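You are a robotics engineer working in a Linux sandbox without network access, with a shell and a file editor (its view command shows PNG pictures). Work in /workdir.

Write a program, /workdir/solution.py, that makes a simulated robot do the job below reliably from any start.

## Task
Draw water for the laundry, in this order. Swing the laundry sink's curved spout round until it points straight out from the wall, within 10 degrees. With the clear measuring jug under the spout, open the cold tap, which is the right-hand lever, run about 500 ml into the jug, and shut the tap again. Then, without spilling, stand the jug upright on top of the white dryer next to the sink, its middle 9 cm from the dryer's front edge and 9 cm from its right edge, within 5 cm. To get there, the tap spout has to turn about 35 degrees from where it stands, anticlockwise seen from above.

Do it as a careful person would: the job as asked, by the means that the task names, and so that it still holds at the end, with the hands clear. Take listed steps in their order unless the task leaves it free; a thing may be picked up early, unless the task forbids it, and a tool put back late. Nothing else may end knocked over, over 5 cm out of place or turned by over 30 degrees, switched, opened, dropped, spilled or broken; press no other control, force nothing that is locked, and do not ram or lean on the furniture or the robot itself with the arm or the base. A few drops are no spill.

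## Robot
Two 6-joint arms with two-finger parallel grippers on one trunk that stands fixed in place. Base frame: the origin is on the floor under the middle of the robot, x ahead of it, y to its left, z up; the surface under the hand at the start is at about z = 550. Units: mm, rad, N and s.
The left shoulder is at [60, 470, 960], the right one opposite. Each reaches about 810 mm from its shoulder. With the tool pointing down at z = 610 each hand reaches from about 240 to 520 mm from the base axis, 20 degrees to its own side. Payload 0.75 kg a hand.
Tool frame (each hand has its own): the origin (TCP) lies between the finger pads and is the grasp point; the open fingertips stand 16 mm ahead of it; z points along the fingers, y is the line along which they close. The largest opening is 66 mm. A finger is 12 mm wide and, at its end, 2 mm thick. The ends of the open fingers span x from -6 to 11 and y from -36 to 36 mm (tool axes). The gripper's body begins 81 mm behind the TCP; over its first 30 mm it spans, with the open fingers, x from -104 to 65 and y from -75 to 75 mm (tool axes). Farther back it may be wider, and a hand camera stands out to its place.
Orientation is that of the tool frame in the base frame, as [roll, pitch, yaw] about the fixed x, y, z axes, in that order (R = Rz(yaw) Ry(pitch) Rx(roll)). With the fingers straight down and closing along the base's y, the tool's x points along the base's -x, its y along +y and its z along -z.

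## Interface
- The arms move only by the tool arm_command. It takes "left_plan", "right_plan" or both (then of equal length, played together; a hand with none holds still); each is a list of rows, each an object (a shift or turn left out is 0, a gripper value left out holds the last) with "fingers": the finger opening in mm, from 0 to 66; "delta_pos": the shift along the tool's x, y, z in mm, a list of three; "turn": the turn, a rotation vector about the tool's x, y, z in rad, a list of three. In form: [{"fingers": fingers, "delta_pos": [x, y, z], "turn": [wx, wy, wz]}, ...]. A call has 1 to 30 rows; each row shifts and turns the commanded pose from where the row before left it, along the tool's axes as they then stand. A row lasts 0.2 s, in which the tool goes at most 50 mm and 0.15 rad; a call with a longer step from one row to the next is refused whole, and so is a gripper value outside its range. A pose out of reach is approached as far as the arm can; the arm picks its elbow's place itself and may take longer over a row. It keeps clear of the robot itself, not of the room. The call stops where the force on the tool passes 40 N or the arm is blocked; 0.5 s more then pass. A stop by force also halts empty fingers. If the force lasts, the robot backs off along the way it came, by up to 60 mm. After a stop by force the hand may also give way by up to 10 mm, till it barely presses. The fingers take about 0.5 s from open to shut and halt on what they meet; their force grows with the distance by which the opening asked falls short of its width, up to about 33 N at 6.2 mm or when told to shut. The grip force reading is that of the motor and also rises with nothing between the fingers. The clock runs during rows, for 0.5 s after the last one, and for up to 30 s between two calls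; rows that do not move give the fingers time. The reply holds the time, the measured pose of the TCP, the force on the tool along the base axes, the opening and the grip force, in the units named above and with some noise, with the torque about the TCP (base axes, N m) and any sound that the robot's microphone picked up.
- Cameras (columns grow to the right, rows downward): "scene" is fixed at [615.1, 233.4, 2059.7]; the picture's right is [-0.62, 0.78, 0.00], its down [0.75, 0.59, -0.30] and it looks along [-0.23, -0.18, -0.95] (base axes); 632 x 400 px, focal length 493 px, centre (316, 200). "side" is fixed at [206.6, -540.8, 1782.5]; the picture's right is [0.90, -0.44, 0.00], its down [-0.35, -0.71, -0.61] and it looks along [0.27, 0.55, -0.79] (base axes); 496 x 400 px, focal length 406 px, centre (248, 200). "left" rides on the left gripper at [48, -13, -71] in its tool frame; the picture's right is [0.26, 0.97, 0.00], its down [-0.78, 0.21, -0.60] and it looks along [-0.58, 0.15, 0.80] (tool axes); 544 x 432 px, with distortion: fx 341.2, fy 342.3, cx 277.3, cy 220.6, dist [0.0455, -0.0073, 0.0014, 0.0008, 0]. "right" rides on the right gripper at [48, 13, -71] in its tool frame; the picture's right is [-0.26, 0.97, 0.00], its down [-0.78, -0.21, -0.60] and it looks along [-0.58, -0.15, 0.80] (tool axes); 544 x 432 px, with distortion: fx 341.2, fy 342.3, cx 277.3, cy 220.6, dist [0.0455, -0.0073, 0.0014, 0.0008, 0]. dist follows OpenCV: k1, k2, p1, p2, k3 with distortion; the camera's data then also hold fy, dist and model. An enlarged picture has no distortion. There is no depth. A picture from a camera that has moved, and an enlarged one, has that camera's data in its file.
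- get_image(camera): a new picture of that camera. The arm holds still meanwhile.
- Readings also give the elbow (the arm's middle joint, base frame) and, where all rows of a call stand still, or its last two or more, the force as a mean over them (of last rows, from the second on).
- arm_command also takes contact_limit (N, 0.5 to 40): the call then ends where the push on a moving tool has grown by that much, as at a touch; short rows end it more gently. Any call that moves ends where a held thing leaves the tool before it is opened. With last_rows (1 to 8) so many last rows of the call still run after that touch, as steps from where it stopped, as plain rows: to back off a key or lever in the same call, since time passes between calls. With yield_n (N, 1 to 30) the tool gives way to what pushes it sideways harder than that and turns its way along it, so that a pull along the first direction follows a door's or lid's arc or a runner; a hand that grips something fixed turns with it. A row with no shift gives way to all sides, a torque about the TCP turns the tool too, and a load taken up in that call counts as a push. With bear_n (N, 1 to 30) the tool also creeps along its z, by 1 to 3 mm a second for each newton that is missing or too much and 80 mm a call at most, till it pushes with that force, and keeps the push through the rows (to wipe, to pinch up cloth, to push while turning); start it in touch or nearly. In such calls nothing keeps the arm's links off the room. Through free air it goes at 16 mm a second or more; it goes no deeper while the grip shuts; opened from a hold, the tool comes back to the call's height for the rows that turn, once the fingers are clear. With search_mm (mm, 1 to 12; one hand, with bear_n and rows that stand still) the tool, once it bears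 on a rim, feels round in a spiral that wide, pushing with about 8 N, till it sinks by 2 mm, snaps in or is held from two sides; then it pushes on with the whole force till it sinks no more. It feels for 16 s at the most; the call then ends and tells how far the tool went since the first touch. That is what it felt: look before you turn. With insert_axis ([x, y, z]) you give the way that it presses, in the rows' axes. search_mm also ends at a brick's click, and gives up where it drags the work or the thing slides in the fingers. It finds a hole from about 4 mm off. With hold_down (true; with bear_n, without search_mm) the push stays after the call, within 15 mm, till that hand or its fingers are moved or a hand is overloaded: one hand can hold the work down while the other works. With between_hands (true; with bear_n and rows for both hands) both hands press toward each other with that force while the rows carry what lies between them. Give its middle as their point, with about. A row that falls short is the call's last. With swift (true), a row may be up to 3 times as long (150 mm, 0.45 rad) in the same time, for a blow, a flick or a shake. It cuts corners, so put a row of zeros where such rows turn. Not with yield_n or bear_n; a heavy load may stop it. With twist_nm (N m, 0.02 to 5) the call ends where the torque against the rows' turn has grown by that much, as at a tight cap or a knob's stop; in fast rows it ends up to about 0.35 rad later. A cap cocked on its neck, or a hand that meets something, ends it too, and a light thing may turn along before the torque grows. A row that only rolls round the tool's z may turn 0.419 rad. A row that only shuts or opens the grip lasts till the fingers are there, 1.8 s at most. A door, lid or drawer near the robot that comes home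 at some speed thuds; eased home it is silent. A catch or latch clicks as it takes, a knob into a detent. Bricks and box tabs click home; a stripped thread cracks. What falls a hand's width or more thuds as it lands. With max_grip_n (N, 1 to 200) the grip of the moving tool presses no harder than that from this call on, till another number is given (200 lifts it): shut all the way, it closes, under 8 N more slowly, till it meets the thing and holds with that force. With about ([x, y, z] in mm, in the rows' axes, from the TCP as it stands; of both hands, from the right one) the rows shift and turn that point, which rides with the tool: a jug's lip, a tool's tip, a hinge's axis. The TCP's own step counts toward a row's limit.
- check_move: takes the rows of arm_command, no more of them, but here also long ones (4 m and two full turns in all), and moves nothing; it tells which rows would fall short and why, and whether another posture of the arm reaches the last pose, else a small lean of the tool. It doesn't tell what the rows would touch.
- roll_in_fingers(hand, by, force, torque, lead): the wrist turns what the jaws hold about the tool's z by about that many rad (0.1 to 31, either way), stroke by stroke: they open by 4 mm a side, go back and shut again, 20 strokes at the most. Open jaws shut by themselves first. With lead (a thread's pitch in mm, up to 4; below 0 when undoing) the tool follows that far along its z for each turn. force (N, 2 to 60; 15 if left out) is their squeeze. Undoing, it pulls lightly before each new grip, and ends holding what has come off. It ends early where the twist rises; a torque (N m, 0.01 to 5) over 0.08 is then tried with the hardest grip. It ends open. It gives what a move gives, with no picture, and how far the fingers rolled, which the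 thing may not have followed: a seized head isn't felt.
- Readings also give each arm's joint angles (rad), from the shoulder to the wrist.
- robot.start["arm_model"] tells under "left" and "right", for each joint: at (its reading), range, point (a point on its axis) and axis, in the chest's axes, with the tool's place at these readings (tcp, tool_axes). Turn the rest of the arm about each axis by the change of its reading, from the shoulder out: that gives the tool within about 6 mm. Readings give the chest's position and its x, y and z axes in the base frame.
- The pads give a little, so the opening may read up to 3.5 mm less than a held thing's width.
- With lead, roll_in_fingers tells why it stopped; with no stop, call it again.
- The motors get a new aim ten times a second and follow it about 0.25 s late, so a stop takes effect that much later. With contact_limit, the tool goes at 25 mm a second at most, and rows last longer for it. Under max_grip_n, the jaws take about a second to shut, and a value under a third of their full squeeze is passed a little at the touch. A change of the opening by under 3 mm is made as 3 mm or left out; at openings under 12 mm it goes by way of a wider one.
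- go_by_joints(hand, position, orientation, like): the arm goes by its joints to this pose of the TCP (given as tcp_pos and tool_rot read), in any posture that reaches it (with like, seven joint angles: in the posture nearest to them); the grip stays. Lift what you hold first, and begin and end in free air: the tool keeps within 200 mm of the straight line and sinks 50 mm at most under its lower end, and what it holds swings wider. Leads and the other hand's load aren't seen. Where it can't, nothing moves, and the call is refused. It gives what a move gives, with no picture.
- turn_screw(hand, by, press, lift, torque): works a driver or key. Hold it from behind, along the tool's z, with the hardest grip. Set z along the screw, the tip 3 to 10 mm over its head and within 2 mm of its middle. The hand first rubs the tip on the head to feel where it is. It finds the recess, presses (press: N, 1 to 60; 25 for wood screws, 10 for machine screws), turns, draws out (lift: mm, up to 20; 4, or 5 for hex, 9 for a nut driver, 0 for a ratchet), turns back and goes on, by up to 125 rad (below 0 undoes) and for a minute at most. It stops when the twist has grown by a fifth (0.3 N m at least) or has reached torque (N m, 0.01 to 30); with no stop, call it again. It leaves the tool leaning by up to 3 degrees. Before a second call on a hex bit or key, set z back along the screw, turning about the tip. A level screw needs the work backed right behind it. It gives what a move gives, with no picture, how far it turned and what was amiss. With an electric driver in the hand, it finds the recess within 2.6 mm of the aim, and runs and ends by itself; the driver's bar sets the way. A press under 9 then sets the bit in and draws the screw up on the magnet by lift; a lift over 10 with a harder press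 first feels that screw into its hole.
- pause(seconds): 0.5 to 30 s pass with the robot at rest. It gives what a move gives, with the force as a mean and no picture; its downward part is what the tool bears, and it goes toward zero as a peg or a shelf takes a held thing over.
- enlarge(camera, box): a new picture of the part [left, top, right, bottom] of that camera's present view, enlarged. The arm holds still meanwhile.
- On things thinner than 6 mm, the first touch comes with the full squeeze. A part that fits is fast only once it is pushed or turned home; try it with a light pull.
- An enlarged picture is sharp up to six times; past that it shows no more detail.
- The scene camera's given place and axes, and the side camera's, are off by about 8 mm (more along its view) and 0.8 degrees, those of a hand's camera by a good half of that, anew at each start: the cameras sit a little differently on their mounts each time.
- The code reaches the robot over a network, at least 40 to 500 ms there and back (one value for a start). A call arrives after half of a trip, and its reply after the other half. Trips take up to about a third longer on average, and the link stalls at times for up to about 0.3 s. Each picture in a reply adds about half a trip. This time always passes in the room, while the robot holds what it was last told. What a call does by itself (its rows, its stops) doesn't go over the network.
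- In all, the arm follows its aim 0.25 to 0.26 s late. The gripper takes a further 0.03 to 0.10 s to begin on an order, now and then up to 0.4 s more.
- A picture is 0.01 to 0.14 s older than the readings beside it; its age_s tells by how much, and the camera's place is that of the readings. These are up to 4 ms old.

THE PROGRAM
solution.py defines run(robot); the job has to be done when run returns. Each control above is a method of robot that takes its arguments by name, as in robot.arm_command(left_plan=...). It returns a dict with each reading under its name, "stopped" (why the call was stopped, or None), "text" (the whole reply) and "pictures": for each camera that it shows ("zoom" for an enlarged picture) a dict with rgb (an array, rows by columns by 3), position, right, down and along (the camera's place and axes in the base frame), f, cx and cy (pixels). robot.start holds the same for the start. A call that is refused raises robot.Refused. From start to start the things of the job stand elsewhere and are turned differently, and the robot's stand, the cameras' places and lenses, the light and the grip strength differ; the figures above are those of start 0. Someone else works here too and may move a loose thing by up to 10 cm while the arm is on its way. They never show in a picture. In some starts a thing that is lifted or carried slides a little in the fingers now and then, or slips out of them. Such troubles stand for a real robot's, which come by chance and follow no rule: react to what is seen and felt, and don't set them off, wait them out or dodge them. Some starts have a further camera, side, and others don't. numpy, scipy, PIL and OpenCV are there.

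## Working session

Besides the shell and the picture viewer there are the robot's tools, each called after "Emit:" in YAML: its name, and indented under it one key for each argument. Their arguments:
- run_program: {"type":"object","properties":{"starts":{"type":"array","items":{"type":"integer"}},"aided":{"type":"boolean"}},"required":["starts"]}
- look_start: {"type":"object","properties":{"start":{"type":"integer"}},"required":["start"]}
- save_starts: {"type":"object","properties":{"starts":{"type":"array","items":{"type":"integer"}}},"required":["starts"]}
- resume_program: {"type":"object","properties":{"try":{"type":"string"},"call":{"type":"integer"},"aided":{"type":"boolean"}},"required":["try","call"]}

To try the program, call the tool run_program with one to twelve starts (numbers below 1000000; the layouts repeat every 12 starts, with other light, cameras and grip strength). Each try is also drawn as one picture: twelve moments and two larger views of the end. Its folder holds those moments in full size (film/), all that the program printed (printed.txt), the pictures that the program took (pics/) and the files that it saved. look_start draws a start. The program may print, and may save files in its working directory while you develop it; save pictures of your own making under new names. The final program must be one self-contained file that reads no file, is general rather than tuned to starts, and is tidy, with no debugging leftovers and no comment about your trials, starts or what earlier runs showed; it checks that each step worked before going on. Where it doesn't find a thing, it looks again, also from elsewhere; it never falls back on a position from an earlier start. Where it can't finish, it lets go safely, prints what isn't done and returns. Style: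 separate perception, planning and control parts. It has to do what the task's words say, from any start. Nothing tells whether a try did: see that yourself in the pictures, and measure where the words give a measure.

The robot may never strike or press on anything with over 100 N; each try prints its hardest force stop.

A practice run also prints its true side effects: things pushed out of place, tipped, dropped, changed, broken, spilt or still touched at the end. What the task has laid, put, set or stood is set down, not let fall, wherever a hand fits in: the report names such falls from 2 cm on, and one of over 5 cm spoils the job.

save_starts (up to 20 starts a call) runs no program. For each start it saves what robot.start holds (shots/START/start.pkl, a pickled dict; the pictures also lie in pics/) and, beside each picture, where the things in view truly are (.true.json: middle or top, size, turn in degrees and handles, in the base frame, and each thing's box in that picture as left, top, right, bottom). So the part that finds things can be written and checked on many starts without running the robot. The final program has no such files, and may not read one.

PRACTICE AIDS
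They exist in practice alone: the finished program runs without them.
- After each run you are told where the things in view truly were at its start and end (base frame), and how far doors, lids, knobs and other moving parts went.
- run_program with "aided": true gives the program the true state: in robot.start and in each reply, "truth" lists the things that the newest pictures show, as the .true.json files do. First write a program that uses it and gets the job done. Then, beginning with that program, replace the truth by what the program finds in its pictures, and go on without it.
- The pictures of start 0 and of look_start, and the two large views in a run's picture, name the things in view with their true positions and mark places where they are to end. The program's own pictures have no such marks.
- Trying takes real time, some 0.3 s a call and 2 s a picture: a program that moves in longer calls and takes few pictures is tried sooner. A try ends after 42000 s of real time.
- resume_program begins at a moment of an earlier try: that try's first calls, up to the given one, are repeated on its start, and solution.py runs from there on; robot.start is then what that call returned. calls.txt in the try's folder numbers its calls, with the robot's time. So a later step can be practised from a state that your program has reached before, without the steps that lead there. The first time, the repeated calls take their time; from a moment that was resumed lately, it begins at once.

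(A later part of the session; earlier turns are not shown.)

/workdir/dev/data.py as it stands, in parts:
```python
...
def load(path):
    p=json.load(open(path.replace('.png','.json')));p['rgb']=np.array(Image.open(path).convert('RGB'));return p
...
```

Emit:
run_program:
  starts: [204,205,206,207,208,209,210,211,212,213,214,215]
  aided: false

```text
start 204: the program ran to its end; ended at 245 s after 234 calls; force stops 1, the hardest at 40 N; side effects: none; picture: runs/046_start204/film.png
truly, at the start (base frame, mm): tap spout middle [733.0, -225.0, 1130.0], turned to -35.0 degrees (shut 0.0, open 60.0); measuring jug middle [589.0, -318.0, 622.0], turned 2.0 degrees; tumble dryer top top [535.0, 410.0, 850.0], turned -90.0 degrees; hand towel middle [552.0, 548.0, 861.0], its own corners [[401.0, 650.0, 853.0], [399.0, 643.0, 859.0], [397.0, 635.0, 864.0], [415.0, 649.0, 870.0]], 26% lying open; tumble dryer program dial middle [236.0, 415.0, 776.0], turned to 0.0 degrees (shut 0.0, open 315.0); tumble dryer water tank middle [318.0, 598.0, 768.0], slid to 0.0 (shut 0.0, open 200.0)
truly, at the end (base frame, mm): tap spout middle [719.0, -273.0, 1130.0], turned to 1.9 degrees (shut 0.0, open 60.0); measuring jug middle [331.0, 184.0, 922.0], turned -113.0 degrees; tumble dryer top top [535.0, 410.0, 850.0], turned -90.0 degrees; tumble dryer program dial middle [236.0, 415.0, 776.0], turned to 0.0 degrees (shut 0.0, open 315.0); hand towel middle [552.0, 548.0, 861.0], its own corners [[401.0, 650.0, 853.0], [399.0, 643.0, 859.0], [397.0, 635.0, 864.0], [415.0, 649.0, 870.0]], 26% lying open; tumble dryer water tank middle [318.0, 598.0, 768.0], slid to 0.0 (shut 0.0, open 200.0)
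truly, parts that move: tap spout turns from 0 (shut) to 60 (open) degrees: -35 at the start, -35.6 to 1.9 on the way, 1.9 at the end; tumble dryer program dial turns from 0 (shut) to 315 (open) degrees: 0 at the start, 0 to 0 on the way, 0 at the end; tumble dryer water tank slides from 0 (shut) to 200 (open) mm: 0 at the start, 0 to 0 on the way, 0 at the end; tumble dryer start button slides from 0 (shut) to 2 (open) mm: -0 at the start, -0 to -0 on the way, -0 at the end; hot tap turns from 0 (shut) to 85 (open) degrees: 0 at the start, 0 to 0 on the way, 0 at the end; cold tap turns from 0 (shut) to 85 (open) degrees: 0 at the start, 0 to 27.7 on the way, -0 at the end
Done: the jug stands on the dryer with about 505 ml in it.

start 205: the program ran to its end; ended at 112 s after 111 calls; force stops 0; side effects: none; picture: runs/046_start205/film.png
truly, at the start (base frame, mm): tap spout middle [733.0, -175.0, 1130.0], turned to -35.0 degrees (shut 0.0, open 60.0); measuring jug middle [596.0, -230.0, 622.0], turned 1.0 degrees; tumble dryer top top [535.0, 460.0, 850.0], turned -90.0 degrees; tumble dryer program dial middle [236.0, 465.0, 776.0], turned to 0.0 degrees (shut 0.0, open 315.0); lint roller middle [614.0, 320.0, 1446.0], turned -96.0 degrees; hand towel middle [552.0, 598.0, 861.0], its own corners [[401.0, 700.0, 853.0], [399.0, 693.0, 859.0], [397.0, 685.0, 864.0], [415.0, 699.0, 870.0]], 26% lying open
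truly, at the end (base frame, mm): tap spout middle [719.0, -222.0, 1130.0], turned to 1.7 degrees (shut 0.0, open 60.0); measuring jug middle [630.0, -156.0, 622.0], turned -89.0 degrees; tumble dryer top top [535.0, 460.0, 850.0], turned -90.0 degrees; tumble dryer program dial middle [236.0, 465.0, 776.0], turned to 0.0 degrees (shut 0.0, open 315.0); lint roller middle [614.0, 320.0, 1446.0], turned -96.0 degrees; hand towel middle [552.0, 598.0, 861.0], its own corners [[401.0, 700.0, 853.0], [399.0, 693.0, 859.0], [397.0, 685.0, 864.0], [415.0, 699.0, 870.0]], 26% lying open
truly, parts that move: tap spout turns from 0 (shut) to 60 (open) degrees: -35 at the start, -35 to 1.7 on the way, 1.7 at the end; tumble dryer program dial turns from 0 (shut) to 315 (open) degrees: 0 at the start, 0 to 0 on the way, 0 at the end; hot tap turns from 0 (shut) to 85 (open) degrees: 0 at the start, 0 to 0 on the way, 0 at the end; cold tap turns from 0 (shut) to 85 (open) degrees: 0 at the start, 0 to 0 on the way, 0 at the end
Stopped: the jug could not be set under the spout. Not done: set the jug under the spout; run 500 ml into the jug and shut the tap; stand the jug in its place on the dryer

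start 206: the program ran to its end; ended at 179 s after 156 calls; force stops 3, the hardest at 40 N; side effects: none; picture: runs/046_start206/film.png
truly, at the start (base frame, mm): tap spout middle [733.0, -225.0, 1130.0], turned to -35.0 degrees (shut 0.0, open 60.0); measuring jug middle [595.0, -309.0, 622.0], turned 180.0 degrees; tumble dryer top top [535.0, 410.0, 850.0], turned -90.0 degrees; hand towel middle [552.0, 548.0, 861.0], its own corners [[401.0, 650.0, 853.0], [399.0, 643.0, 859.0], [397.0, 635.0, 864.0], [415.0, 649.0, 870.0]], 26% lying open; tumble dryer program dial middle [236.0, 415.0, 776.0], turned to 0.0 degrees (shut 0.0, open 315.0); tumble dryer water tank middle [318.0, 598.0, 768.0], slid to 0.0 (shut 0.0, open 200.0)
truly, at the end (base frame, mm): tap spout middle [719.0, -272.0, 1130.0], turned to 1.5 degrees (shut 0.0, open 60.0); measuring jug middle [335.0, 179.0, 922.0], turned -113.0 degrees; tumble dryer top top [535.0, 410.0, 850.0], turned -90.0 degrees; hand towel middle [552.0, 548.0, 861.0], its own corners [[401.0, 650.0, 853.0], [399.0, 643.0, 859.0], [397.0, 635.0, 864.0], [415.0, 649.0, 870.0]], 26% lying open; tumble dryer program dial middle [236.0, 415.0, 776.0], turned to 0.0 degrees (shut 0.0, open 315.0); tumble dryer water tank middle [318.0, 598.0, 768.0], slid to 0.0 (shut 0.0, open 200.0)
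truly, parts that move: tap spout turns from 0 (shut) to 60 (open) degrees: -35 at the start, -35 to 1.5 on the way, 1.5 at the end; tumble dryer program dial turns from 0 (shut) to 315 (open) degrees: 0 at the start, 0 to 0 on the way, 0 at the end; tumble dryer water tank slides from 0 (shut) to 200 (open) mm: 0 at the start, 0 to 0 on the way, 0 at the end; tumble dryer start button slides from 0 (shut) to 2 (open) mm: -0 at the start, -0 to -0 on the way, -0 at the end; hot tap turns from 0 (shut) to 85 (open) degrees: 0 at the start, 0 to 0 on the way, 0 at the end; cold tap turns from 0 (shut) to 85 (open) degrees: 0 at the start, 0 to 27.1 on the way, -0 at the end
Done: the jug stands on the dryer with about 514 ml in it.

start 207: the program ran to its end; ended at 203 s after 202 calls; force stops 1, the hardest at 40 N; side effects: none; picture: runs/046_start207/film.png
truly, at the start (base frame, mm): tap spout middle [733.0, -175.0, 1130.0], turned to -35.0 degrees (shut 0.0, open 60.0); measuring jug middle [573.0, -189.0, 622.0], turned 89.0 degrees; tumble dryer top top [535.0, 460.0, 850.0], turned -90.0 degrees; tumble dryer program dial middle [236.0, 465.0, 776.0], turned to 0.0 degrees (shut 0.0, open 315.0); lint roller middle [614.0, 320.0, 1446.0], turned -96.0 degrees; hand towel middle [552.0, 598.0, 861.0], its own corners [[401.0, 700.0, 853.0], [399.0, 693.0, 859.0], [397.0, 685.0, 864.0], [415.0, 699.0, 870.0]], 26% lying open
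truly, at the end (base frame, mm): tap spout middle [719.0, -221.0, 1130.0], turned to 0.9 degrees (shut 0.0, open 60.0); measuring jug middle [329.0, 230.0, 922.0], turned -111.0 degrees; tumble dryer top top [535.0, 460.0, 850.0], turned -90.0 degrees; tumble dryer program dial middle [236.0, 465.0, 776.0], turned to 0.0 degrees (shut 0.0, open 315.0); hand towel middle [552.0, 598.0, 861.0], its own corners [[401.0, 700.0, 853.0], [399.0, 693.0, 859.0], [397.0, 685.0, 864.0], [415.0, 699.0, 870.0]], 26% lying open
truly, parts that move: tap spout turns from 0 (shut) to 60 (open) degrees: -35 at the start, -35.2 to 0.9 on the way, 0.9 at the end; tumble dryer program dial turns from 0 (shut) to 315 (open) degrees: 0 at the start, 0 to 0 on the way, 0 at the end; hot tap turns from 0 (shut) to 85 (open) degrees: 0 at the start, 0 to 0 on the way, 0 at the end; cold tap turns from 0 (shut) to 85 (open) degrees: 0 at the start, 0 to 29.3 on the way, -0 at the end; tumble dryer power button slides from 0 (shut) to 2 (open) mm: -0 at the start, -0 to -0 on the way, -0 at the end; tumble dryer start button slides from 0 (shut) to 2 (open) mm: -0 at the start, -0 to -0 on the way, -0 at the end
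Done: the jug stands on the dryer with about 497 ml in it.

start 208: the program ran to its end; ended at 186 s after 163 calls; force stops 0; side effects: none; picture: runs/046_start208/film.png
truly, at the start (base frame, mm): tap spout middle [733.0, -225.0, 1130.0], turned to -35.0 degrees (shut 0.0, open 60.0); measuring jug middle [571.0, -308.0, 622.0], turned 177.0 degrees; tumble dryer top top [535.0, 410.0, 850.0], turned -90.0 degrees; hand towel middle [552.0, 548.0, 861.0], its own corners [[401.0, 650.0, 853.0], [399.0, 643.0, 859.0], [397.0, 635.0, 864.0], [415.0, 649.0, 870.0]], 26% lying open; tumble dryer program dial middle [236.0, 415.0, 776.0], turned to 0.0 degrees (shut 0.0, open 315.0); tumble dryer water tank middle [318.0, 598.0, 768.0], slid to 0.0 (shut 0.0, open 200.0)
truly, at the end (base frame, mm): tap spout middle [719.0, -272.0, 1130.0], turned to 1.5 degrees (shut 0.0, open 60.0); measuring jug middle [330.0, 184.0, 922.0], turned -112.0 degrees; tumble dryer top top [535.0, 410.0, 850.0], turned -90.0 degrees; hand towel middle [552.0, 548.0, 861.0], its own corners [[401.0, 650.0, 853.0], [399.0, 643.0, 859.0], [397.0, 635.0, 864.0], [415.0, 649.0, 870.0]], 26% lying open; tumble dryer program dial middle [236.0, 415.0, 776.0], turned to 0.0 degrees (shut 0.0, open 315.0); tumble dryer water tank middle [318.0, 598.0, 768.0], slid to 0.0 (shut 0.0, open 200.0)
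truly, parts that move: tap spout turns from 0 (shut) to 60 (open) degrees: -35 at the start, -35.8 to 1.5 on the way, 1.5 at the end; tumble dryer program dial turns from 0 (shut) to 315 (open) degrees: 0 at the start, 0 to 0 on the way, 0 at the end; tumble dryer water tank slides from 0 (shut) to 200 (open) mm: 0 at the start, 0 to 0 on the way, 0 at the end; tumble dryer start button slides from 0 (shut) to 2 (open) mm: -0 at the start, -0 to -0 on the way, -0 at the end; hot tap turns from 0 (shut) to 85 (open) degrees: 0 at the start, 0 to 0 on the way, 0 at the end; cold tap turns from 0 (shut) to 85 (open) degrees: 0 at the start, 0 to 29.7 on the way, -0 at the end
Done: the jug stands on the dryer with about 510 ml in it.

start 209: the program ran to its end; ended at 164 s after 167 calls; force stops 0; side effects: none; picture: runs/046_start209/film.png
truly, at the start (base frame, mm): tap spout middle [733.0, -225.0, 1130.0], turned to -35.0 degrees (shut 0.0, open 60.0); measuring jug middle [595.0, -304.0, 622.0], turned 180.0 degrees; tumble dryer top top [535.0, 410.0, 850.0], turned -90.0 degrees; hand towel middle [552.0, 549.0, 861.0], its own corners [[401.0, 650.0, 853.0], [399.0, 643.0, 859.0], [396.0, 635.0, 864.0], [415.0, 649.0, 870.0]], 26% lying open; tumble dryer program dial middle [236.0, 415.0, 776.0], turned to 0.0 degrees (shut 0.0, open 315.0); tumble dryer water tank middle [318.0, 598.0, 768.0], slid to 0.0 (shut 0.0, open 200.0)
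truly, at the end (base frame, mm): tap spout middle [719.0, -272.0, 1130.0], turned to 1.2 degrees (shut 0.0, open 60.0); measuring jug middle [322.0, 183.0, 922.0], turned -112.0 degrees; tumble dryer top top [535.0, 410.0, 850.0], turned -90.0 degrees; hand towel middle [552.0, 549.0, 861.0], its own corners [[401.0, 650.0, 853.0], [399.0, 643.0, 859.0], [396.0, 635.0, 864.0], [415.0, 649.0, 870.0]], 26% lying open; tumble dryer program dial middle [236.0, 415.0, 776.0], turned to 0.0 degrees (shut 0.0, open 315.0); tumble dryer water tank middle [318.0, 598.0, 768.0], slid to 0.0 (shut 0.0, open 200.0)
truly, parts that move: tap spout turns from 0 (shut) to 60 (open) degrees: -35 at the start, -35 to 1.2 on the way, 1.2 at the end; tumble dryer program dial turns from 0 (shut) to 315 (open) degrees: 0 at the start, 0 to 0 on the way, 0 at the end; tumble dryer water tank slides from 0 (shut) to 200 (open) mm: 0 at the start, 0 to 0 on the way, 0 at the end; tumble dryer start button slides from 0 (shut) to 2 (open) mm: -0 at the start, -0 to -0 on the way, -0 at the end; hot tap turns from 0 (shut) to 85 (open) degrees: 0 at the start, 0 to 0 on the way, 0 at the end; cold tap turns from 0 (shut) to 85 (open) degrees: 0 at the start, 0 to 27.7 on the way, -0 at the end
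Done: the jug stands on the dryer with about 488 ml in it.

start 210: the program ran to its end; ended at 328 s after 237 calls; force stops 1, the hardest at 40 N; side effects: none; picture: runs/046_start210/film.png
truly, at the start (base frame, mm): tap spout middle [733.0, -225.0, 1130.0], turned to -35.0 degrees (shut 0.0, open 60.0); measuring jug middle [593.0, -265.0, 622.0], turned 91.0 degrees; tumble dryer top top [535.0, 410.0, 850.0], turned -90.0 degrees; hand towel middle [552.0, 548.0, 861.0], its own corners [[401.0, 650.0, 853.0], [399.0, 643.0, 859.0], [397.0, 635.0, 864.0], [415.0, 649.0, 870.0]], 26% lying open; tumble dryer program dial middle [236.0, 415.0, 776.0], turned to 0.0 degrees (shut 0.0, open 315.0); tumble dryer water tank middle [318.0, 598.0, 768.0], slid to 0.0 (shut 0.0, open 200.0)
truly, at the end (base frame, mm): tap spout middle [719.0, -270.0, 1130.0], turned to -0.0 degrees (shut 0.0, open 60.0); measuring jug middle [331.0, 186.0, 922.0], turned -112.0 degrees; tumble dryer top top [535.0, 410.0, 850.0], turned -90.0 degrees; tumble dryer program dial middle [236.0, 415.0, 776.0], turned to 0.0 degrees (shut 0.0, open 315.0); hand towel middle [552.0, 548.0, 861.0], its own corners [[401.0, 650.0, 853.0], [399.0, 643.0, 859.0], [397.0, 635.0, 864.0], [415.0, 649.0, 870.0]], 26% lying open; lint roller middle [614.0, 270.0, 1446.0], turned -96.0 degrees
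truly, parts that move: tap spout turns from 0 (shut) to 60 (open) degrees: -35 at the start, -35.1 to -0 on the way, -0 at the end; tumble dryer program dial turns from 0 (shut) to 315 (open) degrees: 0 at the start, 0 to 0 on the way, 0 at the end; tumble dryer water tank slides from 0 (shut) to 200 (open) mm: 0 at the start, 0 to 0 on the way, 0 at the end; tumble dryer start button slides from 0 (shut) to 2 (open) mm: -0 at the start, -0 to -0 on the way, -0 at the end; hot tap turns from 0 (shut) to 85 (open) degrees: 0 at the start, 0 to 0 on the way, 0 at the end; cold tap turns from 0 (shut) to 85 (open) degrees: 0 at the start, 0 to 29.9 on the way, -0 at the end
Done: the jug stands on the dryer with about 488 ml in it.

start 211: the program ran to its end; ended at 176 s after 152 calls; force stops 0; side effects: none; picture: runs/046_start211/film.png
truly, at the start (base frame, mm): tap spout middle [733.0, -225.0, 1130.0], turned to -35.0 degrees (shut 0.0, open 60.0); measuring jug middle [576.0, -316.0, 622.0], turned 179.0 degrees; tumble dryer top top [535.0, 410.0, 850.0], turned -90.0 degrees; hand towel middle [552.0, 548.0, 861.0], its own corners [[401.0, 650.0, 853.0], [399.0, 643.0, 859.0], [397.0, 635.0, 864.0], [415.0, 649.0, 870.0]], 26% lying open; tumble dryer program dial middle [236.0, 415.0, 776.0], turned to 0.0 degrees (shut 0.0, open 315.0); tumble dryer water tank middle [318.0, 598.0, 768.0], slid to 0.0 (shut 0.0, open 200.0)
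truly, at the end (base frame, mm): tap spout middle [719.0, -273.0, 1130.0], turned to 2.4 degrees (shut 0.0, open 60.0); measuring jug middle [330.0, 174.0, 922.0], turned -112.0 degrees; tumble dryer top top [535.0, 410.0, 850.0], turned -90.0 degrees; hand towel middle [552.0, 548.0, 861.0], its own corners [[401.0, 650.0, 853.0], [399.0, 643.0, 859.0], [397.0, 635.0, 864.0], [415.0, 649.0, 870.0]], 26% lying open; tumble dryer program dial middle [236.0, 415.0, 776.0], turned to 0.0 degrees (shut 0.0, open 315.0); tumble dryer water tank middle [318.0, 598.0, 768.0], slid to 0.0 (shut 0.0, open 200.0)
truly, parts that move: tap spout turns from 0 (shut) to 60 (open) degrees: -35 at the start, -35.7 to 2.4 on the way, 2.4 at the end; tumble dryer program dial turns from 0 (shut) to 315 (open) degrees: 0 at the start, 0 to 0 on the way, 0 at the end; tumble dryer water tank slides from 0 (shut) to 200 (open) mm: 0 at the start, 0 to 0 on the way, 0 at the end; tumble dryer start button slides from 0 (shut) to 2 (open) mm: -0 at the start, -0 to -0 on the way, -0 at the end; hot tap turns from 0 (shut) to 85 (open) degrees: 0 at the start, 0 to 0 on the way, 0 at the end; cold tap turns from 0 (shut) to 85 (open) degrees: 0 at the start, 0 to 28 on the way, -0 at the end
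Done: the jug stands on the dryer with about 514 ml in it.

start 212: the program ran to its end; ended at 210 s after 148 calls; force stops 0; side effects: none; picture: runs/046_start212/film.png
truly, at the start (base frame, mm): tap spout middle [733.0, -225.0, 1130.0], turned to -35.0 degrees (shut 0.0, open 60.0); measuring jug middle [615.0, -270.0, 622.0], turned 180.0 degrees; tumble dryer top top [535.0, 410.0, 850.0], turned -90.0 degrees; hand towel middle [552.0, 548.0, 861.0], its own corners [[401.0, 650.0, 853.0], [399.0, 643.0, 859.0], [397.0, 635.0, 864.0], [415.0, 649.0, 870.0]], 26% lying open; tumble dryer program dial middle [236.0, 415.0, 776.0], turned to 0.0 degrees (shut 0.0, open 315.0); tumble dryer water tank middle [318.0, 598.0, 768.0], slid to 0.0 (shut 0.0, open 200.0)
truly, at the end (base frame, mm): tap spout middle [719.0, -274.0, 1130.0], turned to 2.7 degrees (shut 0.0, open 60.0); measuring jug middle [333.0, 181.0, 922.0], turned -112.0 degrees; tumble dryer top top [535.0, 410.0, 850.0], turned -90.0 degrees; tumble dryer program dial middle [236.0, 415.0, 776.0], turned to 0.0 degrees (shut 0.0, open 315.0); hand towel middle [552.0, 548.0, 861.0], its own corners [[401.0, 650.0, 853.0], [399.0, 643.0, 859.0], [397.0, 635.0, 864.0], [415.0, 649.0, 870.0]], 26% lying open
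truly, parts that move: tap spout turns from 0 (shut) to 60 (open) degrees: -35 at the start, -35 to 2.7 on the way, 2.7 at the end; tumble dryer program dial turns from 0 (shut) to 315 (open) degrees: 0 at the start, 0 to 0 on the way, 0 at the end; tumble dryer water tank slides from 0 (shut) to 200 (open) mm: 0 at the start, 0 to 0 on the way, 0 at the end; tumble dryer start button slides from 0 (shut) to 2 (open) mm: -0 at the start, -0 to -0 on the way, -0 at the end; hot tap turns from 0 (shut) to 85 (open) degrees: 0 at the start, 0 to 0 on the way, 0 at the end; cold tap turns from 0 (shut) to 85 (open) degrees: 0 at the start, 0 to 27.1 on the way, 0.2 at the end
Done: the jug stands on the dryer with about 492 ml in it.

start 213: the program ran to its end; ended at 169 s after 168 calls; force stops 0; side effects: none; picture: runs/046_start213/film.png
truly, at the start (base frame, mm): tap spout middle [733.0, -275.0, 1130.0], turned to -35.0 degrees (shut 0.0, open 60.0); measuring jug middle [533.0, -298.0, 622.0], turned -3.0 degrees; tumble dryer top top [535.0, 360.0, 850.0], turned -90.0 degrees; hand towel middle [552.0, 498.0, 861.0], its own corners [[401.0, 600.0, 853.0], [399.0, 593.0, 859.0], [396.0, 585.0, 864.0], [415.0, 599.0, 870.0]], 26% lying open; tumble dryer water tank middle [318.0, 548.0, 768.0], slid to 0.0 (shut 0.0, open 200.0); tumble dryer program dial middle [236.0, 365.0, 776.0], turned to 0.0 degrees (shut 0.0, open 315.0)
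truly, at the end (base frame, mm): tap spout middle [719.0, -322.0, 1130.0], turned to 1.4 degrees (shut 0.0, open 60.0); measuring jug middle [331.0, 139.0, 922.0], turned -114.0 degrees; tumble dryer top top [535.0, 360.0, 850.0], turned -90.0 degrees; hand towel middle [552.0, 498.0, 861.0], its own corners [[401.0, 600.0, 853.0], [399.0, 593.0, 859.0], [396.0, 585.0, 864.0], [415.0, 599.0, 870.0]], 26% lying open; tumble dryer water tank middle [318.0, 548.0, 768.0], slid to 0.0 (shut 0.0, open 200.0); tumble dryer program dial middle [236.0, 365.0, 776.0], turned to 0.0 degrees (shut 0.0, open 315.0)
truly, parts that move: tap spout turns from 0 (shut) to 60 (open) degrees: -35 at the start, -35 to 1.4 on the way, 1.4 at the end; tumble dryer water tank slides from 0 (shut) to 200 (open) mm: 0 at the start, 0 to 0 on the way, 0 at the end; tumble dryer program dial turns from 0 (shut) to 315 (open) degrees: 0 at the start, 0 to 0 on the way, 0 at the end; tumble dryer start button slides from 0 (shut) to 2 (open) mm: -0 at the start, -0 to -0 on the way, -0 at the end; hot tap turns from 0 (shut) to 85 (open) degrees: 0 at the start, 0 to 0 on the way, 0 at the end; cold tap turns from 0 (shut) to 85 (open) degrees: 0 at the start, 0 to 29.3 on the way, -0 at the end
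Done: the jug stands on the dryer with about 484 ml in it.

start 214: the program ran to its end; ended at 427 s after 309 calls; force stops 0; side effects: none; picture: runs/046_start214/film.png
truly, at the start (base frame, mm): tap spout middle [733.0, -275.0, 1130.0], turned to -35.0 degrees (shut 0.0, open 60.0); measuring jug middle [593.0, -353.0, 622.0], turned -90.0 degrees; tumble dryer top top [535.0, 360.0, 850.0], turned -90.0 degrees; hand towel middle [552.0, 498.0, 861.0], its own corners [[401.0, 600.0, 853.0], [399.0, 593.0, 859.0], [396.0, 585.0, 864.0], [415.0, 599.0, 870.0]], 26% lying open; tumble dryer water tank middle [318.0, 548.0, 768.0], slid to 0.0 (shut 0.0, open 200.0); tumble dryer program dial middle [236.0, 365.0, 776.0], turned to 0.0 degrees (shut 0.0, open 315.0)
truly, at the end (base frame, mm): tap spout middle [719.0, -320.0, 1130.0], turned to -0.1 degrees (shut 0.0, open 60.0); measuring jug middle [332.0, 140.0, 922.0], turned -114.0 degrees; tumble dryer top top [535.0, 360.0, 850.0], turned -90.0 degrees; tumble dryer water tank middle [318.0, 548.0, 768.0], slid to 0.0 (shut 0.0, open 200.0); tumble dryer program dial middle [236.0, 365.0, 776.0], turned to 0.0 degrees (shut 0.0, open 315.0); hand towel middle [552.0, 498.0, 861.0], its own corners [[401.0, 600.0, 853.0], [399.0, 593.0, 859.0], [396.0, 585.0, 864.0], [415.0, 599.0, 870.0]], 26% lying open
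truly, parts that move: tap spout turns from 0 (shut) to 60 (open) degrees: -35 at the start, -35.9 to -0.1 on the way, -0.1 at the end; tumble dryer water tank slides from 0 (shut) to 200 (open) mm: 0 at the start, 0 to 0 on the way, 0 at the end; tumble dryer program dial turns from 0 (shut) to 315 (open) degrees: 0 at the start, 0 to 0 on the way, 0 at the end; tumble dryer start button slides from 0 (shut) to 2 (open) mm: -0 at the start, -0 to -0 on the way, -0 at the end; hot tap turns from 0 (shut) to 85 (open) degrees: 0 at the start, 0 to 0 on the way, 0 at the end; cold tap turns from 0 (shut) to 85 (open) degrees: 0 at the start, 0 to 30.2 on the way, -0 at the end
Done: the jug stands on the dryer with about 527 ml in it.

start 215: the program ran to its end; ended at 197 s after 153 calls; force stops 1, the hardest at 40 N; side effects: none; picture: runs/046_start215/film.png
truly, at the start (base frame, mm): tap spout middle [733.0, -225.0, 1130.0], turned to -35.0 degrees (shut 0.0, open 60.0); measuring jug middle [595.0, -305.0, 622.0], turned 180.0 degrees; tumble dryer top top [535.0, 410.0, 850.0], turned -90.0 degrees; hand towel middle [552.0, 548.0, 861.0], its own corners [[401.0, 650.0, 853.0], [399.0, 643.0, 859.0], [397.0, 635.0, 864.0], [415.0, 649.0, 870.0]], 26% lying open; tumble dryer program dial middle [236.0, 415.0, 776.0], turned to 0.0 degrees (shut 0.0, open 315.0); tumble dryer water tank middle [318.0, 598.0, 768.0], slid to 0.0 (shut 0.0, open 200.0)
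truly, at the end (base frame, mm): tap spout middle [719.0, -272.0, 1130.0], turned to 1.7 degrees (shut 0.0, open 60.0); measuring jug middle [327.0, 184.0, 922.0], turned -112.0 degrees; tumble dryer top top [535.0, 410.0, 850.0], turned -90.0 degrees; hand towel middle [552.0, 548.0, 861.0], its own corners [[401.0, 650.0, 853.0], [399.0, 643.0, 859.0], [397.0, 635.0, 864.0], [415.0, 649.0, 870.0]], 26% lying open; tumble dryer program dial middle [236.0, 415.0, 776.0], turned to 0.0 degrees (shut 0.0, open 315.0); tumble dryer water tank middle [318.0, 598.0, 768.0], slid to 0.0 (shut 0.0, open 200.0)
truly, parts that move: tap spout turns from 0 (shut) to 60 (open) degrees: -35 at the start, -35 to 1.7 on the way, 1.7 at the end; tumble dryer program dial turns from 0 (shut) to 315 (open) degrees: 0 at the start, 0 to 0 on the way, 0 at the end; tumble dryer water tank slides from 0 (shut) to 200 (open) mm: 0 at the start, 0 to 0 on the way, 0 at the end; tumble dryer start button slides from 0 (shut) to 2 (open) mm: -0 at the start, -0 to -0 on the way, -0 at the end; hot tap turns from 0 (shut) to 85 (open) degrees: 0 at the start, 0 to 0 on the way, 0 at the end; cold tap turns from 0 (shut) to 85 (open) degrees: 0 at the start, 0 to 30 on the way, -0 at the end
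Done: the jug stands on the dryer with about 514 ml in it.
```

```bash
cd /workdir && md5sum solution.py dev/final_v2.py && ls runs/046_start205 runs/046_start205/pics | head -120 && cut -c1-170 runs/046_start205/calls.txt | sed -n 28,115p
```

```text
cf3fcfefa37d366d99aa38e370305eb1  solution.py
cf3fcfefa37d366d99aa38e370305eb1  dev/final_v2.py
runs/046_start205:
calls.txt
film
film.png
pics
printed.txt
solution.py

runs/046_start205/pics:
000_left.json
000_left.png
000_right.json
000_right.png
000_scene.json
000_scene.png
000_side.json
000_side.png
001_right.json
001_right.png
002_left.json
002_left.png
003_scene.json
003_scene.png
004_right.json
004_right.png
006_right.json
006_right.png
009_right.json
009_right.png
011_right.json
011_right.png
021_right.json
021_right.png
025_left.json
025_left.png
027_left.json
027_left.png
028_right.json
028_right.png
029_zoom.json
029_zoom.png
030_zoom.json
030_zoom.png
031_right.json
031_right.png
033_zoom.json
033_zoom.png
034_zoom.json
034_zoom.png
037_zoom.json
037_zoom.png
049_right.json
049_right.png
050_zoom.json
050_zoom.png
051_zoom.json
051_zoom.png
052_right.json
052_right.png
053_zoom.json
053_zoom.png
054_zoom.json
054_zoom.png
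057_zoom.json
057_zoom.png
060_right.json
060_right.png
061_zoom.json
061_zoom.png
062_zoom.json
062_zoom.png
063_right.json
063_right.png
065_zoom.json
065_zoom.png
066_zoom.json
066_zoom.png
068_zoom.json
068_zoom.png
072_right.json
072_right.png
073_zoom.json
073_zoom.png
074_zoom.json
074_zoom.png
075_right.json
075_right.png
076_zoom.json
076_zoom.png
077_zoom.json
077_zoom.png
079_zoom.json
079_zoom.png
083_right.json
083_right.png
084_zoom.json
084_zoom.png
085_zoom.json
085_zoom.png
086_right.json
086_right.png
087_zoom.json
087_zoom.png
088_zoom.json
088_zoom.png
091_zoom.json
091_zoom.png
094_right.json
094_right.png
095_zoom.json
095_zoom.png
096_zoom.json
096_zoom.png
097_right.json
097_right.png
099_zoom.json
099_zoom.png
100_zoom.json
100_zoom.png
102_zoom.json
28 32.1 s enlarge
29 32.2 s enlarge
30 34.8 s go_by_joints
31 36.6 s go_by_joints
32 36.7 s enlarge
33 39.0 s arm_command
34 39.8 s arm_command
35 41.2 s arm_command
36 45.2 s arm_command
37 46.8 s arm_command
38 49.0 s arm_command
39 50.4 s arm_command
40 52.8 s go_by_joints
41 52.9 s get_image
42 53.1 s enlarge
43 53.2 s enlarge
44 54.5 s get_image
45 54.7 s enlarge
46 54.8 s enlarge
47 57.6 s go_by_joints
48 57.7 s enlarge
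49 59.5 s arm_command
50 61.4 s go_by_joints
51 61.5 s get_image
52 61.6 s enlarge
53 61.8 s enlarge
54 63.1 s get_image
55 63.3 s enlarge
56 63.5 s enlarge
57 66.0 s go_by_joints
58 66.1 s enlarge
59 67.8 s arm_command
60 69.5 s go_by_joints
61 69.5 s get_image
62 69.7 s enlarge
63 69.8 s enlarge
64 71.1 s get_image
65 71.2 s enlarge
66 71.4 s enlarge
67 74.0 s go_by_joints
68 74.1 s enlarge
69 75.7 s arm_command
70 77.4 s go_by_joints
71 77.5 s get_image
72 77.6 s enlarge
73 77.8 s enlarge
74 79.0 s get_image
75 79.2 s enlarge
76 79.3 s enlarge
77 81.9 s go_by_joints
78 82.0 s enlarge
79 83.8 s arm_command
80 85.5 s go_by_joints
81 85.6 s get_image
82 85.8 s enlarge
83 86.0 s enlarge
84 87.3 s get_image
85 87.5 s enlarge
86 87.7 s enlarge
87 90.2 s go_by_joints
88 90.3 s enlarge
89 92.0 s arm_command
90 93.7 s go_by_joints
91 93.8 s get_image
92 94.0 s enlarge
93 94.2 s enlarge
94 95.4 s get_image
95 95.6 s enlarge
96 95.7 s enlarge
97 98.2 s go_by_joints
98 98.3 s enlarge
99 100.0 s arm_command
100 101.7 s go_by_joints
101 101.8 s get_image
102 102.0 s enlarge
103 102.1 s enlarge
104 103.3 s get_image
105 103.5 s enlarge
106 103.7 s enlarge
107 105.4 s arm_command
108 107.2 s arm_command
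109 108.8 s go_by_joints
110 110.4 s go_by_joints
111 112.2 s go_by_joints
```

View /workdir/runs/046_start205/film.png

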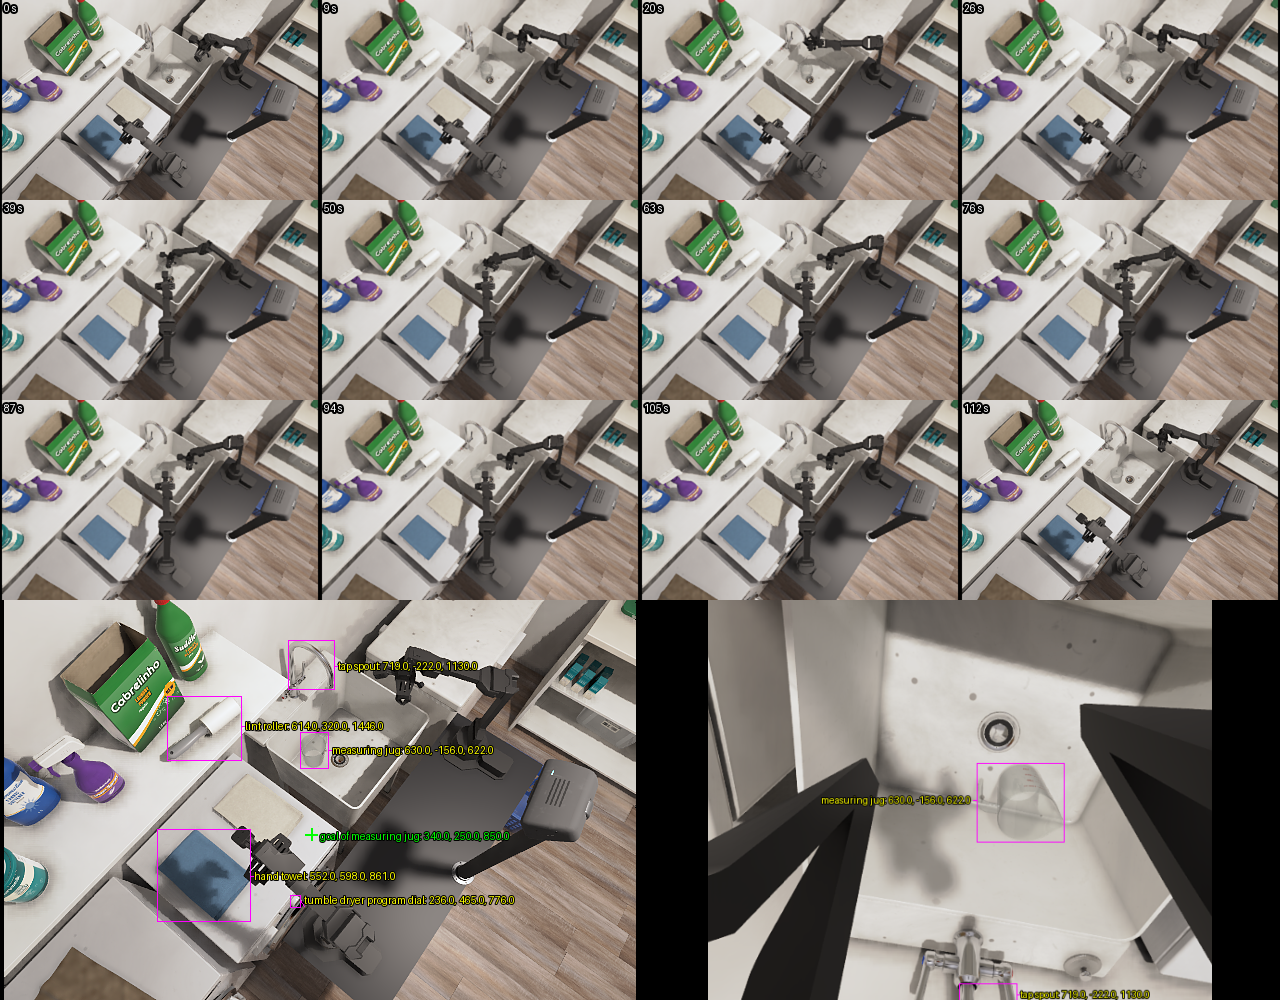

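```bash
cd /workdir && python3 - <<'E'
from PIL import Image
import json
d='runs/046_start205/pics/'
names=['029_zoom','030_zoom','037_zoom','053_zoom','054_zoom','057_zoom','066_zoom','068_zoom','079_zoom']
ims=[Image.open(d+n+'.png').convert('RGB') for n in names]
print([i.size for i in ims])
W,H=430,342
s=Image.new('RGB',(W*3,H*3))
for k,i in enumerate(ims): s.paste(i.resize((W,H)),((k%3)*W,(k//3)*H))
s.save('/tmp/m205.png')
print(json.load(open(d+'057_zoom.json')))
E
ls dev | head -80; cat dev/build.py
```

```text
[(544, 435), (544, 435), (544, 435), (544, 435), (544, 435), (544, 435), (544, 435), (544, 435), (544, 435)]
{'position': [360.3, 64.1, 975.3], 'right': [0.6165, 0.7803, -0.1062], 'down': [0.4085, -0.2017, 0.8901], 'along': [0.6731, -0.5921, -0.4431], 'f': 851.6, 'cx': 325.7, 'cy': 493.4, 'age_s': 0.038}
__pycache__
arm.py
brief.py
build.py
cam.py
data.py
dryers.py
e.py
ed.py
exp.json
fake.py
fault.txt
final.py
final_v1.py
final_v2.py
fitsink.py
hooks.py
ident.py
jug.pkl
kin.py
lib.py
m.png
m_left.png
m_right.png
m_scene.png
m_side.png
mont.py
o.txt
reg.pkl
right2.png
scene2.png
seats.py
seats2.py
side2.png
sinkfit.pkl
src
src_v1
src_v2
src_v3
src_v4
src_v5
src_v6
src_v7
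summ.py
t1.py
t10.py
t11.py
t12.py
t13.py
t14.py
t15.py
t16.py
t17.py
t18.py
t19.py
t2.py
t20.py
t21.py
t22.py
t23.py
t24.py
t25.py
t26.py
t27.py
t28.py
t29.py
t3.py
t30.py
t31.py
t32.py
t33.py
t34.py
t35.py
t36.py
t37.py
t38.py
t4.py
t5.py
t6.py
t7.py
import sys,glob,os,re
d=os.path.dirname(os.path.abspath(__file__))
parts=[open(f).read().rstrip('\n') for f in sorted(glob.glob(d+'/src/*.py'))]
lib='\n\n\n'.join(parts)+'\n'
open(d+'/lib.py','w').write(lib)
final=''.join(l for l in lib.splitlines(True) if not l.rstrip().endswith('# dev') and not re.match(r'\s*(self|job)\.note\(',l))
open(d+'/final.py','w').write(final)
if len(sys.argv)>1:
    open(d+'/../solution.py','w').write(final if sys.argv[1]=='final' else lib+'\n\n'+open(d+'/hooks.py').read()+'\n\n'+open(d+'/'+sys.argv[1]).read())
```

View /tmp/m205.png

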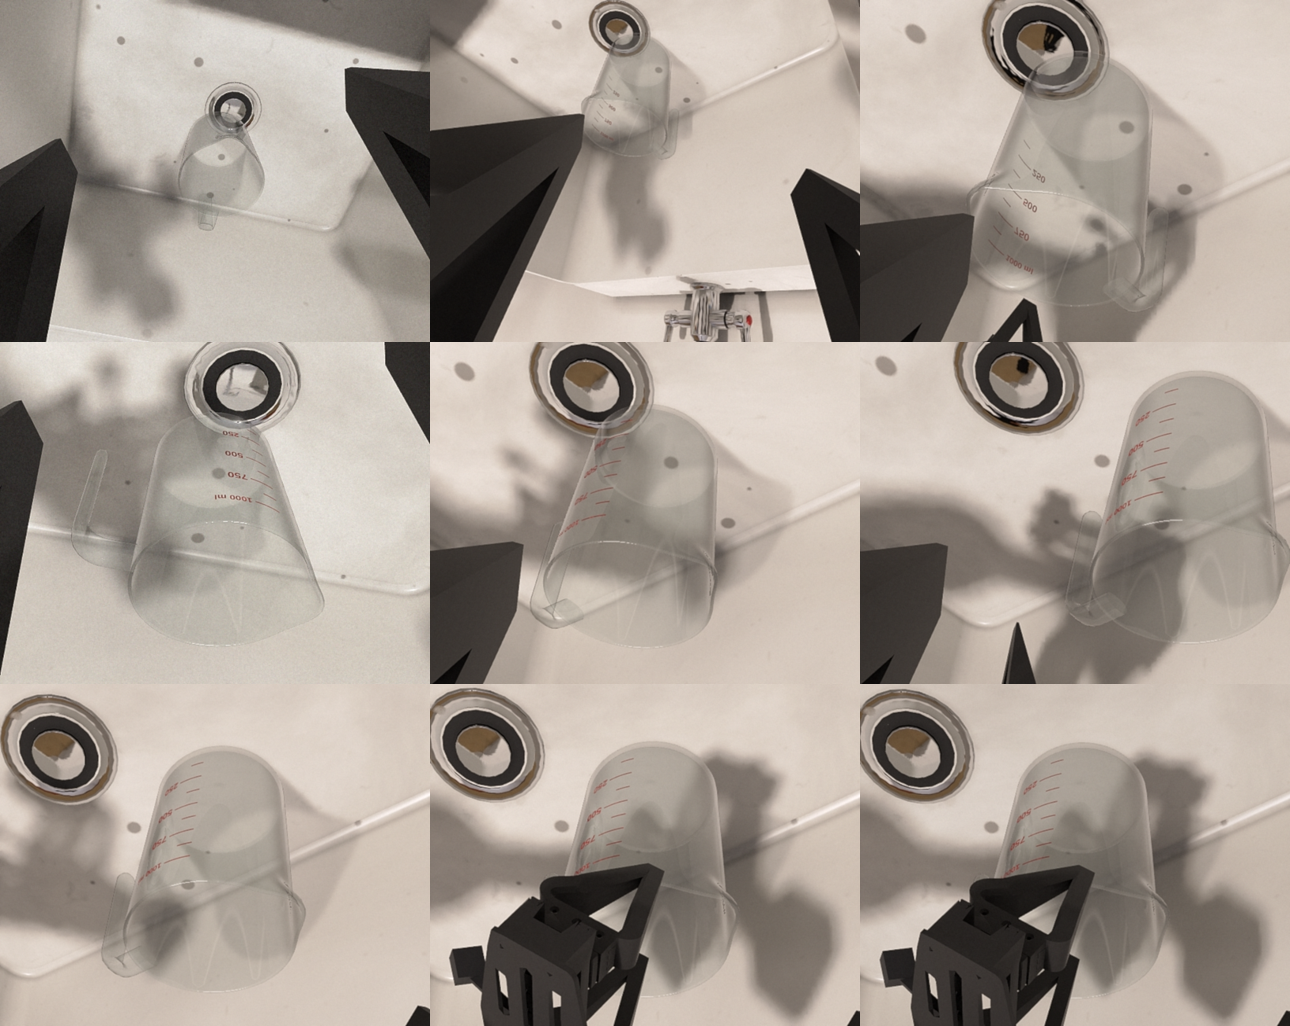

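```bash
cd /workdir/dev && cat hooks.py x_full.py fake.py | head -150; ls ../runs | sed 's/_start.*//' | uniq -c | tail -12; ls ../runs/044_start13; nproc
```

```text
import pickle as _pickle, json as _json
np.set_printoptions(precision=1, suppress=True, linewidth=200)
class Tap:
    "logs every call (without pixels) and keeps the newest truth"
    def __init__(s, robot):
        s._r=robot; s.start=robot.start; s.Refused=robot.Refused; s.truth={}; s.n=0; s.tag=''
        if 'arm_model' not in s.start:
            s.start=dict(s.start); s.start['arm_model']=_pickle.load(open('/workdir/shots/8/start.pkl','rb'))['arm_model']
        s._log('start',{},s.start)
    def _log(s,name,k,r):
        for t in r.get('truth',[]): s.truth[t['name']]=t
        q={a:b for a,b in r.items() if a!='pictures'}; q['pictures']={c:{a:b for a,b in p.items() if a!='rgb'} for c,p in r.get('pictures',{}).items()}
        with open('log.pkl','ab') as f: _pickle.dump((s.n,s.tag,name,k,q),f)
        s.n+=1
    def __getattr__(s,name):
        f=getattr(s._r,name)
        def g(**k):
            r=f(**k); s._log(name,k,r)
            if r.get('stopped'): print('STOP',s.n-1,s.tag,r['stopped'])
            return r
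        return g
def show(A,name):
    p,R=A.pose(); g=A.chain.pose(A.goal+A.offset)[0]
    print(f'{name}: t={A.clock} p={p} e={p-g} dq={np.degrees(A.read-A.goal).round(2).tolist()} F={A.force} w={A.width} q={np.degrees(A.read).round(0)}')
def true_jug(r):
    t=r.truth['measuring jug']; y=radians(t['yaw']); return Frame(t['centre'][0]-13.5*np.cos(y),t['centre'][1]-13.5*np.sin(y),y)
def snapshot(J):
    d=lambda o,skip:{k:v for k,v in o.__dict__.items() if k not in skip}
    def plain(v): return ('S',v.tilt,v.height,v.gap) if isinstance(v,Seat) else ('F',type(v).__name__,v.origin.copy(),v.yaw) if isinstance(v,Frame) else v
    return _pickle.dumps(dict(job={k:plain(v) for k,v in d(J,('robot','arm','left','eye','left_eye','note','dials')).items() if not isinstance(v,(View,Arm,Eye)) and not hasattr(v,'robot') and not callable(v)},
        arm=d(J.arm,('robot','chain','reply')),left=d(J.left,('robot','chain','reply')),eye=d(J.eye,('robot','arm','view')),left_eye=d(J.left_eye,('robot','arm','view'))))
def restore(J,run,call):
    with open(f'/workdir/runs/{run}/states.pkl','rb') as f:
        while True:
            n,s=_pickle.load(f)
            if n==call: break
    s=_pickle.loads(s)
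    for k,v in s['job'].items(): setattr(J,k,globals()[v[1]](v[2][0],v[2][1],v[3],v[2][2]) if isinstance(v,tuple) and v[0]=='F' else v)
    if J.seat: J.seat=Seat(*J.seat[1:])
    for k in('arm','left','eye','left_eye'): getattr(J,k).__dict__.update(s[k])
    J.robot.n=call+1
def in_hand(r,A):
    t=r.truth['measuring jug']; p,R=A.pose(); c=(np.array(t['centre'])-p)@R; h=(np.array(t['handles'][0])-p)@R
    return f"tilt {t['tilt']} seat {np.degrees(np.arctan2(c[0]-h[0],c[2]-h[2]))+84.6:.1f} foot {t['foot_top_z'][0]} tool {np.degrees(np.arccos(-R[2,2])):.1f}"
def noted(robot):
    r=Tap(robot); J=Job(r); out=open('notes.txt','w')
    def note(*w):
        A=J.arm; r.tag=w[0]; w=list(w); extra=''
        with open('states.pkl','ab') as f: _pickle.dump((r.n-1,snapshot(J)),f)
        if w[0]=='jug' and J.sink is not None:
            j=w[1]; w[1]=f'{J.sink.to_local(j.origin)[:2]} yaw {np.degrees(j.yaw-J.sink.yaw):.0f}'
            if 'measuring jug' in r.truth and 'tap spout' in r.truth:
                t=true_jug(r); extra=f" true {t.origin[:2]-r.truth['tap spout']['pivot'][:2]} yaw {np.degrees(t.yaw):.0f} tilt {r.truth['measuring jug']['tilt']}"
        elif w[0] in('seat','rest','lower','released','lifted') and 'measuring jug' in r.truth: extra=' '+in_hand(r,A)
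        if w[0] in('lever','water','lead','closed','pressed') and 'cold tap' in r.truth: extra=f" true {r.truth['cold tap'].get('now')}"
        s=' '.join(f'{x:.2f}' if isinstance(x,float) else str(x) for x in w)+extra
        if w[0] not in('jug','water','lever','left','dryer','spout','pinch','sink','flow','placed'):
            p=A.pose()[0]; s+=f' | e={p-A.pose(A.goal+A.offset)[0]} F={A.force.round(0)} w={A.width} q={np.degrees(A.read).round(0).astype(int).tolist()}'
        print(f'{max(A.clock,J.left.clock):5.1f} #{r.n-1}',s,file=out,flush=True)
    J.note=note
    return r,J
def run(robot):
    r,J=noted(robot)
    do(r,J)
"offline stand-in that only checks reachability of a dev program"
import sys,pickle,runpy,json,numpy as np,os
os.chdir('/tmp')
from scipy.spatial.transform import Rotation
sys.path.insert(0,'/workdir/dev'); from lib import Chain
class R:
    class Refused(Exception): pass
    def __init__(s,n):
        s.start=pickle.load(open(f'/workdir/shots/{n}/start.pkl','rb')); T=[]
        for c in ('scene','side','right'):
            if os.path.exists(f'/workdir/shots/{n}/pics/000_{c}.true.json'): T+=json.load(open(f'/workdir/shots/{n}/pics/000_{c}.true.json'))['things']
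        s.start['truth']=T
    def __getattr__(s,n): return lambda **k: dict(s.start,stopped=None,pictures=dict(s.start['pictures'],zoom=s.start['pictures']['right']))
for n in map(int,sys.argv[1:]): runpy.run_path('/workdir/solution.py')['run'](R(n)); print(n,'ok')
      1 035
      1 036
      2 037
      2 038
      1 039
      1 040
     12 041
      4 042
      3 043
      2 044
      2 045
     12 046
calls.txt
film
film.png
log.pkl
notes.txt
pics
printed.txt
solution.py
states.pkl
2
```

```bash
cd /workdir/dev && grep -n -B2 -A12 "def look_for_jug\|def jug_still_there" src/60*; grep -h -i "still\|jug " ../runs/041_start121/notes.txt | head -20
```

```text
158-            self.left_posted = False
159-
160:    def look_for_jug(self, middle, half, eyes):
161-        if self.eye in eyes:
162-            self.eye.look(self.sink.landmarks)
163-        views = [eye.zoom(middle + 70 * UP, half + 100) for eye in eyes]
164-        jug, score = find_jug([view.hide(self.sink.drain_disc()) for view in views], middle, half)
165-        self.note("jug", jug, score)
166-        return jug if score > self.JUG_SEEN else None
167-
168-    def locate_jug(self):
169-        """Search the sink's floor with both hands' cameras, from elsewhere if need be."""
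170-        self.post_left_camera()
171-        eyes, drain = (self.eye, self.left_eye), self.sink.to_base(Sink.DRAIN - UP)
172-        for pose, middle, half in ((None, self.stream, 170), (self.over_sink(), drain, 220),
--
180-        raise Failure("the jug was not found standing in the sink")
181-
182:    def jug_still_there(self):
183-        """A last look, with the right hand already close by."""
184-        now = self.look_for_jug(self.jug.origin, 25, [self.left_eye])
185-        return now is not None and now.is_near(self.jug, 10, radians(6))
186-
187-    def shift_jug(self, target):
188-        """Pinch the jug's rim and bring it toward the target, just over the floor."""
189-        arm, jug = self.arm, self.jug
190-        hold, way = plan_shift(arm, self.sink, jug, target)
191-        self.note("pinch", hold[0], hold[1][:, 2], len(way))
192-        arm.go(raised(held(jug, hold), 60))
193-        if self.jug_still_there() and arm.line(held(jug, hold), 12):
194-            arm.settle(3.0, 1)
 31.7 #19 fill_jug | e=[ 0.5  0.1 -1.2] F=[-13.  -6. -12.] w=65.5 q=[27, -1, 78, 2, 109, 0]
 36.2 #26 jug [-214.1  -10. ] yaw 1 0.53 true [-214.5  -10.2] yaw 1 tilt 0
 36.2 #29 jug [-214.4  -10.2] yaw 1 0.62 true [-214.5  -10.2] yaw 1 tilt 0
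 45.8 #32 jug [-213.9   -9.4] yaw -1 0.59 true [-214.5  -10.2] yaw 1 tilt 0
 64.0 #43 jug [-192.     4.2] yaw -100 0.54 true [-194.7    3.3] yaw -100 tilt 0
 64.0 #46 jug [-192.3    4.4] yaw -100 0.66 true [-194.7    3.3] yaw -100 tilt 0
 70.9 #48 jug [-192.7    4.5] yaw -99 0.62 true [-194.7    3.3] yaw -100 tilt 0
 87.7 #59 jug [-191.    -6.3] yaw -142 0.62 true [-193.2   -6.9] yaw -143 tilt 0
 87.7 #62 jug [-190.8   -6. ] yaw -142 0.69 true [-193.2   -6.9] yaw -143 tilt 0
103.8 #71 jug [-190.8   -5.7] yaw -143 0.71 true [-193.2   -6.9] yaw -143 tilt 0
155.2 #122 jug [-190.3   -5.8] yaw -142 0.56 true [-193.2   -6.9] yaw -143 tilt 0
155.2 #125 jug [-190.4   -6.1] yaw -142 0.65 true [-193.2   -6.9] yaw -143 tilt 0
155.2 #128 deliver_jug | e=[-1.1 -0.5 -1.1] F=[3. 1. 7.] w=66.0 q=[27, 16, 110, 2, 56, 0]
164.8 #130 jug [-190.5   -5.4] yaw -142 0.67 true [-193.2   -6.9] yaw -143 tilt 0
215.6 #165 jug [-501.2  438.9] yaw -144 0.44 true [-503.8  434.8] yaw -108 tilt 0
243.8 #181 jug [-456.2  471.6] yaw -96 0.39 true [-460.6  467.8] yaw -109 tilt 0
```

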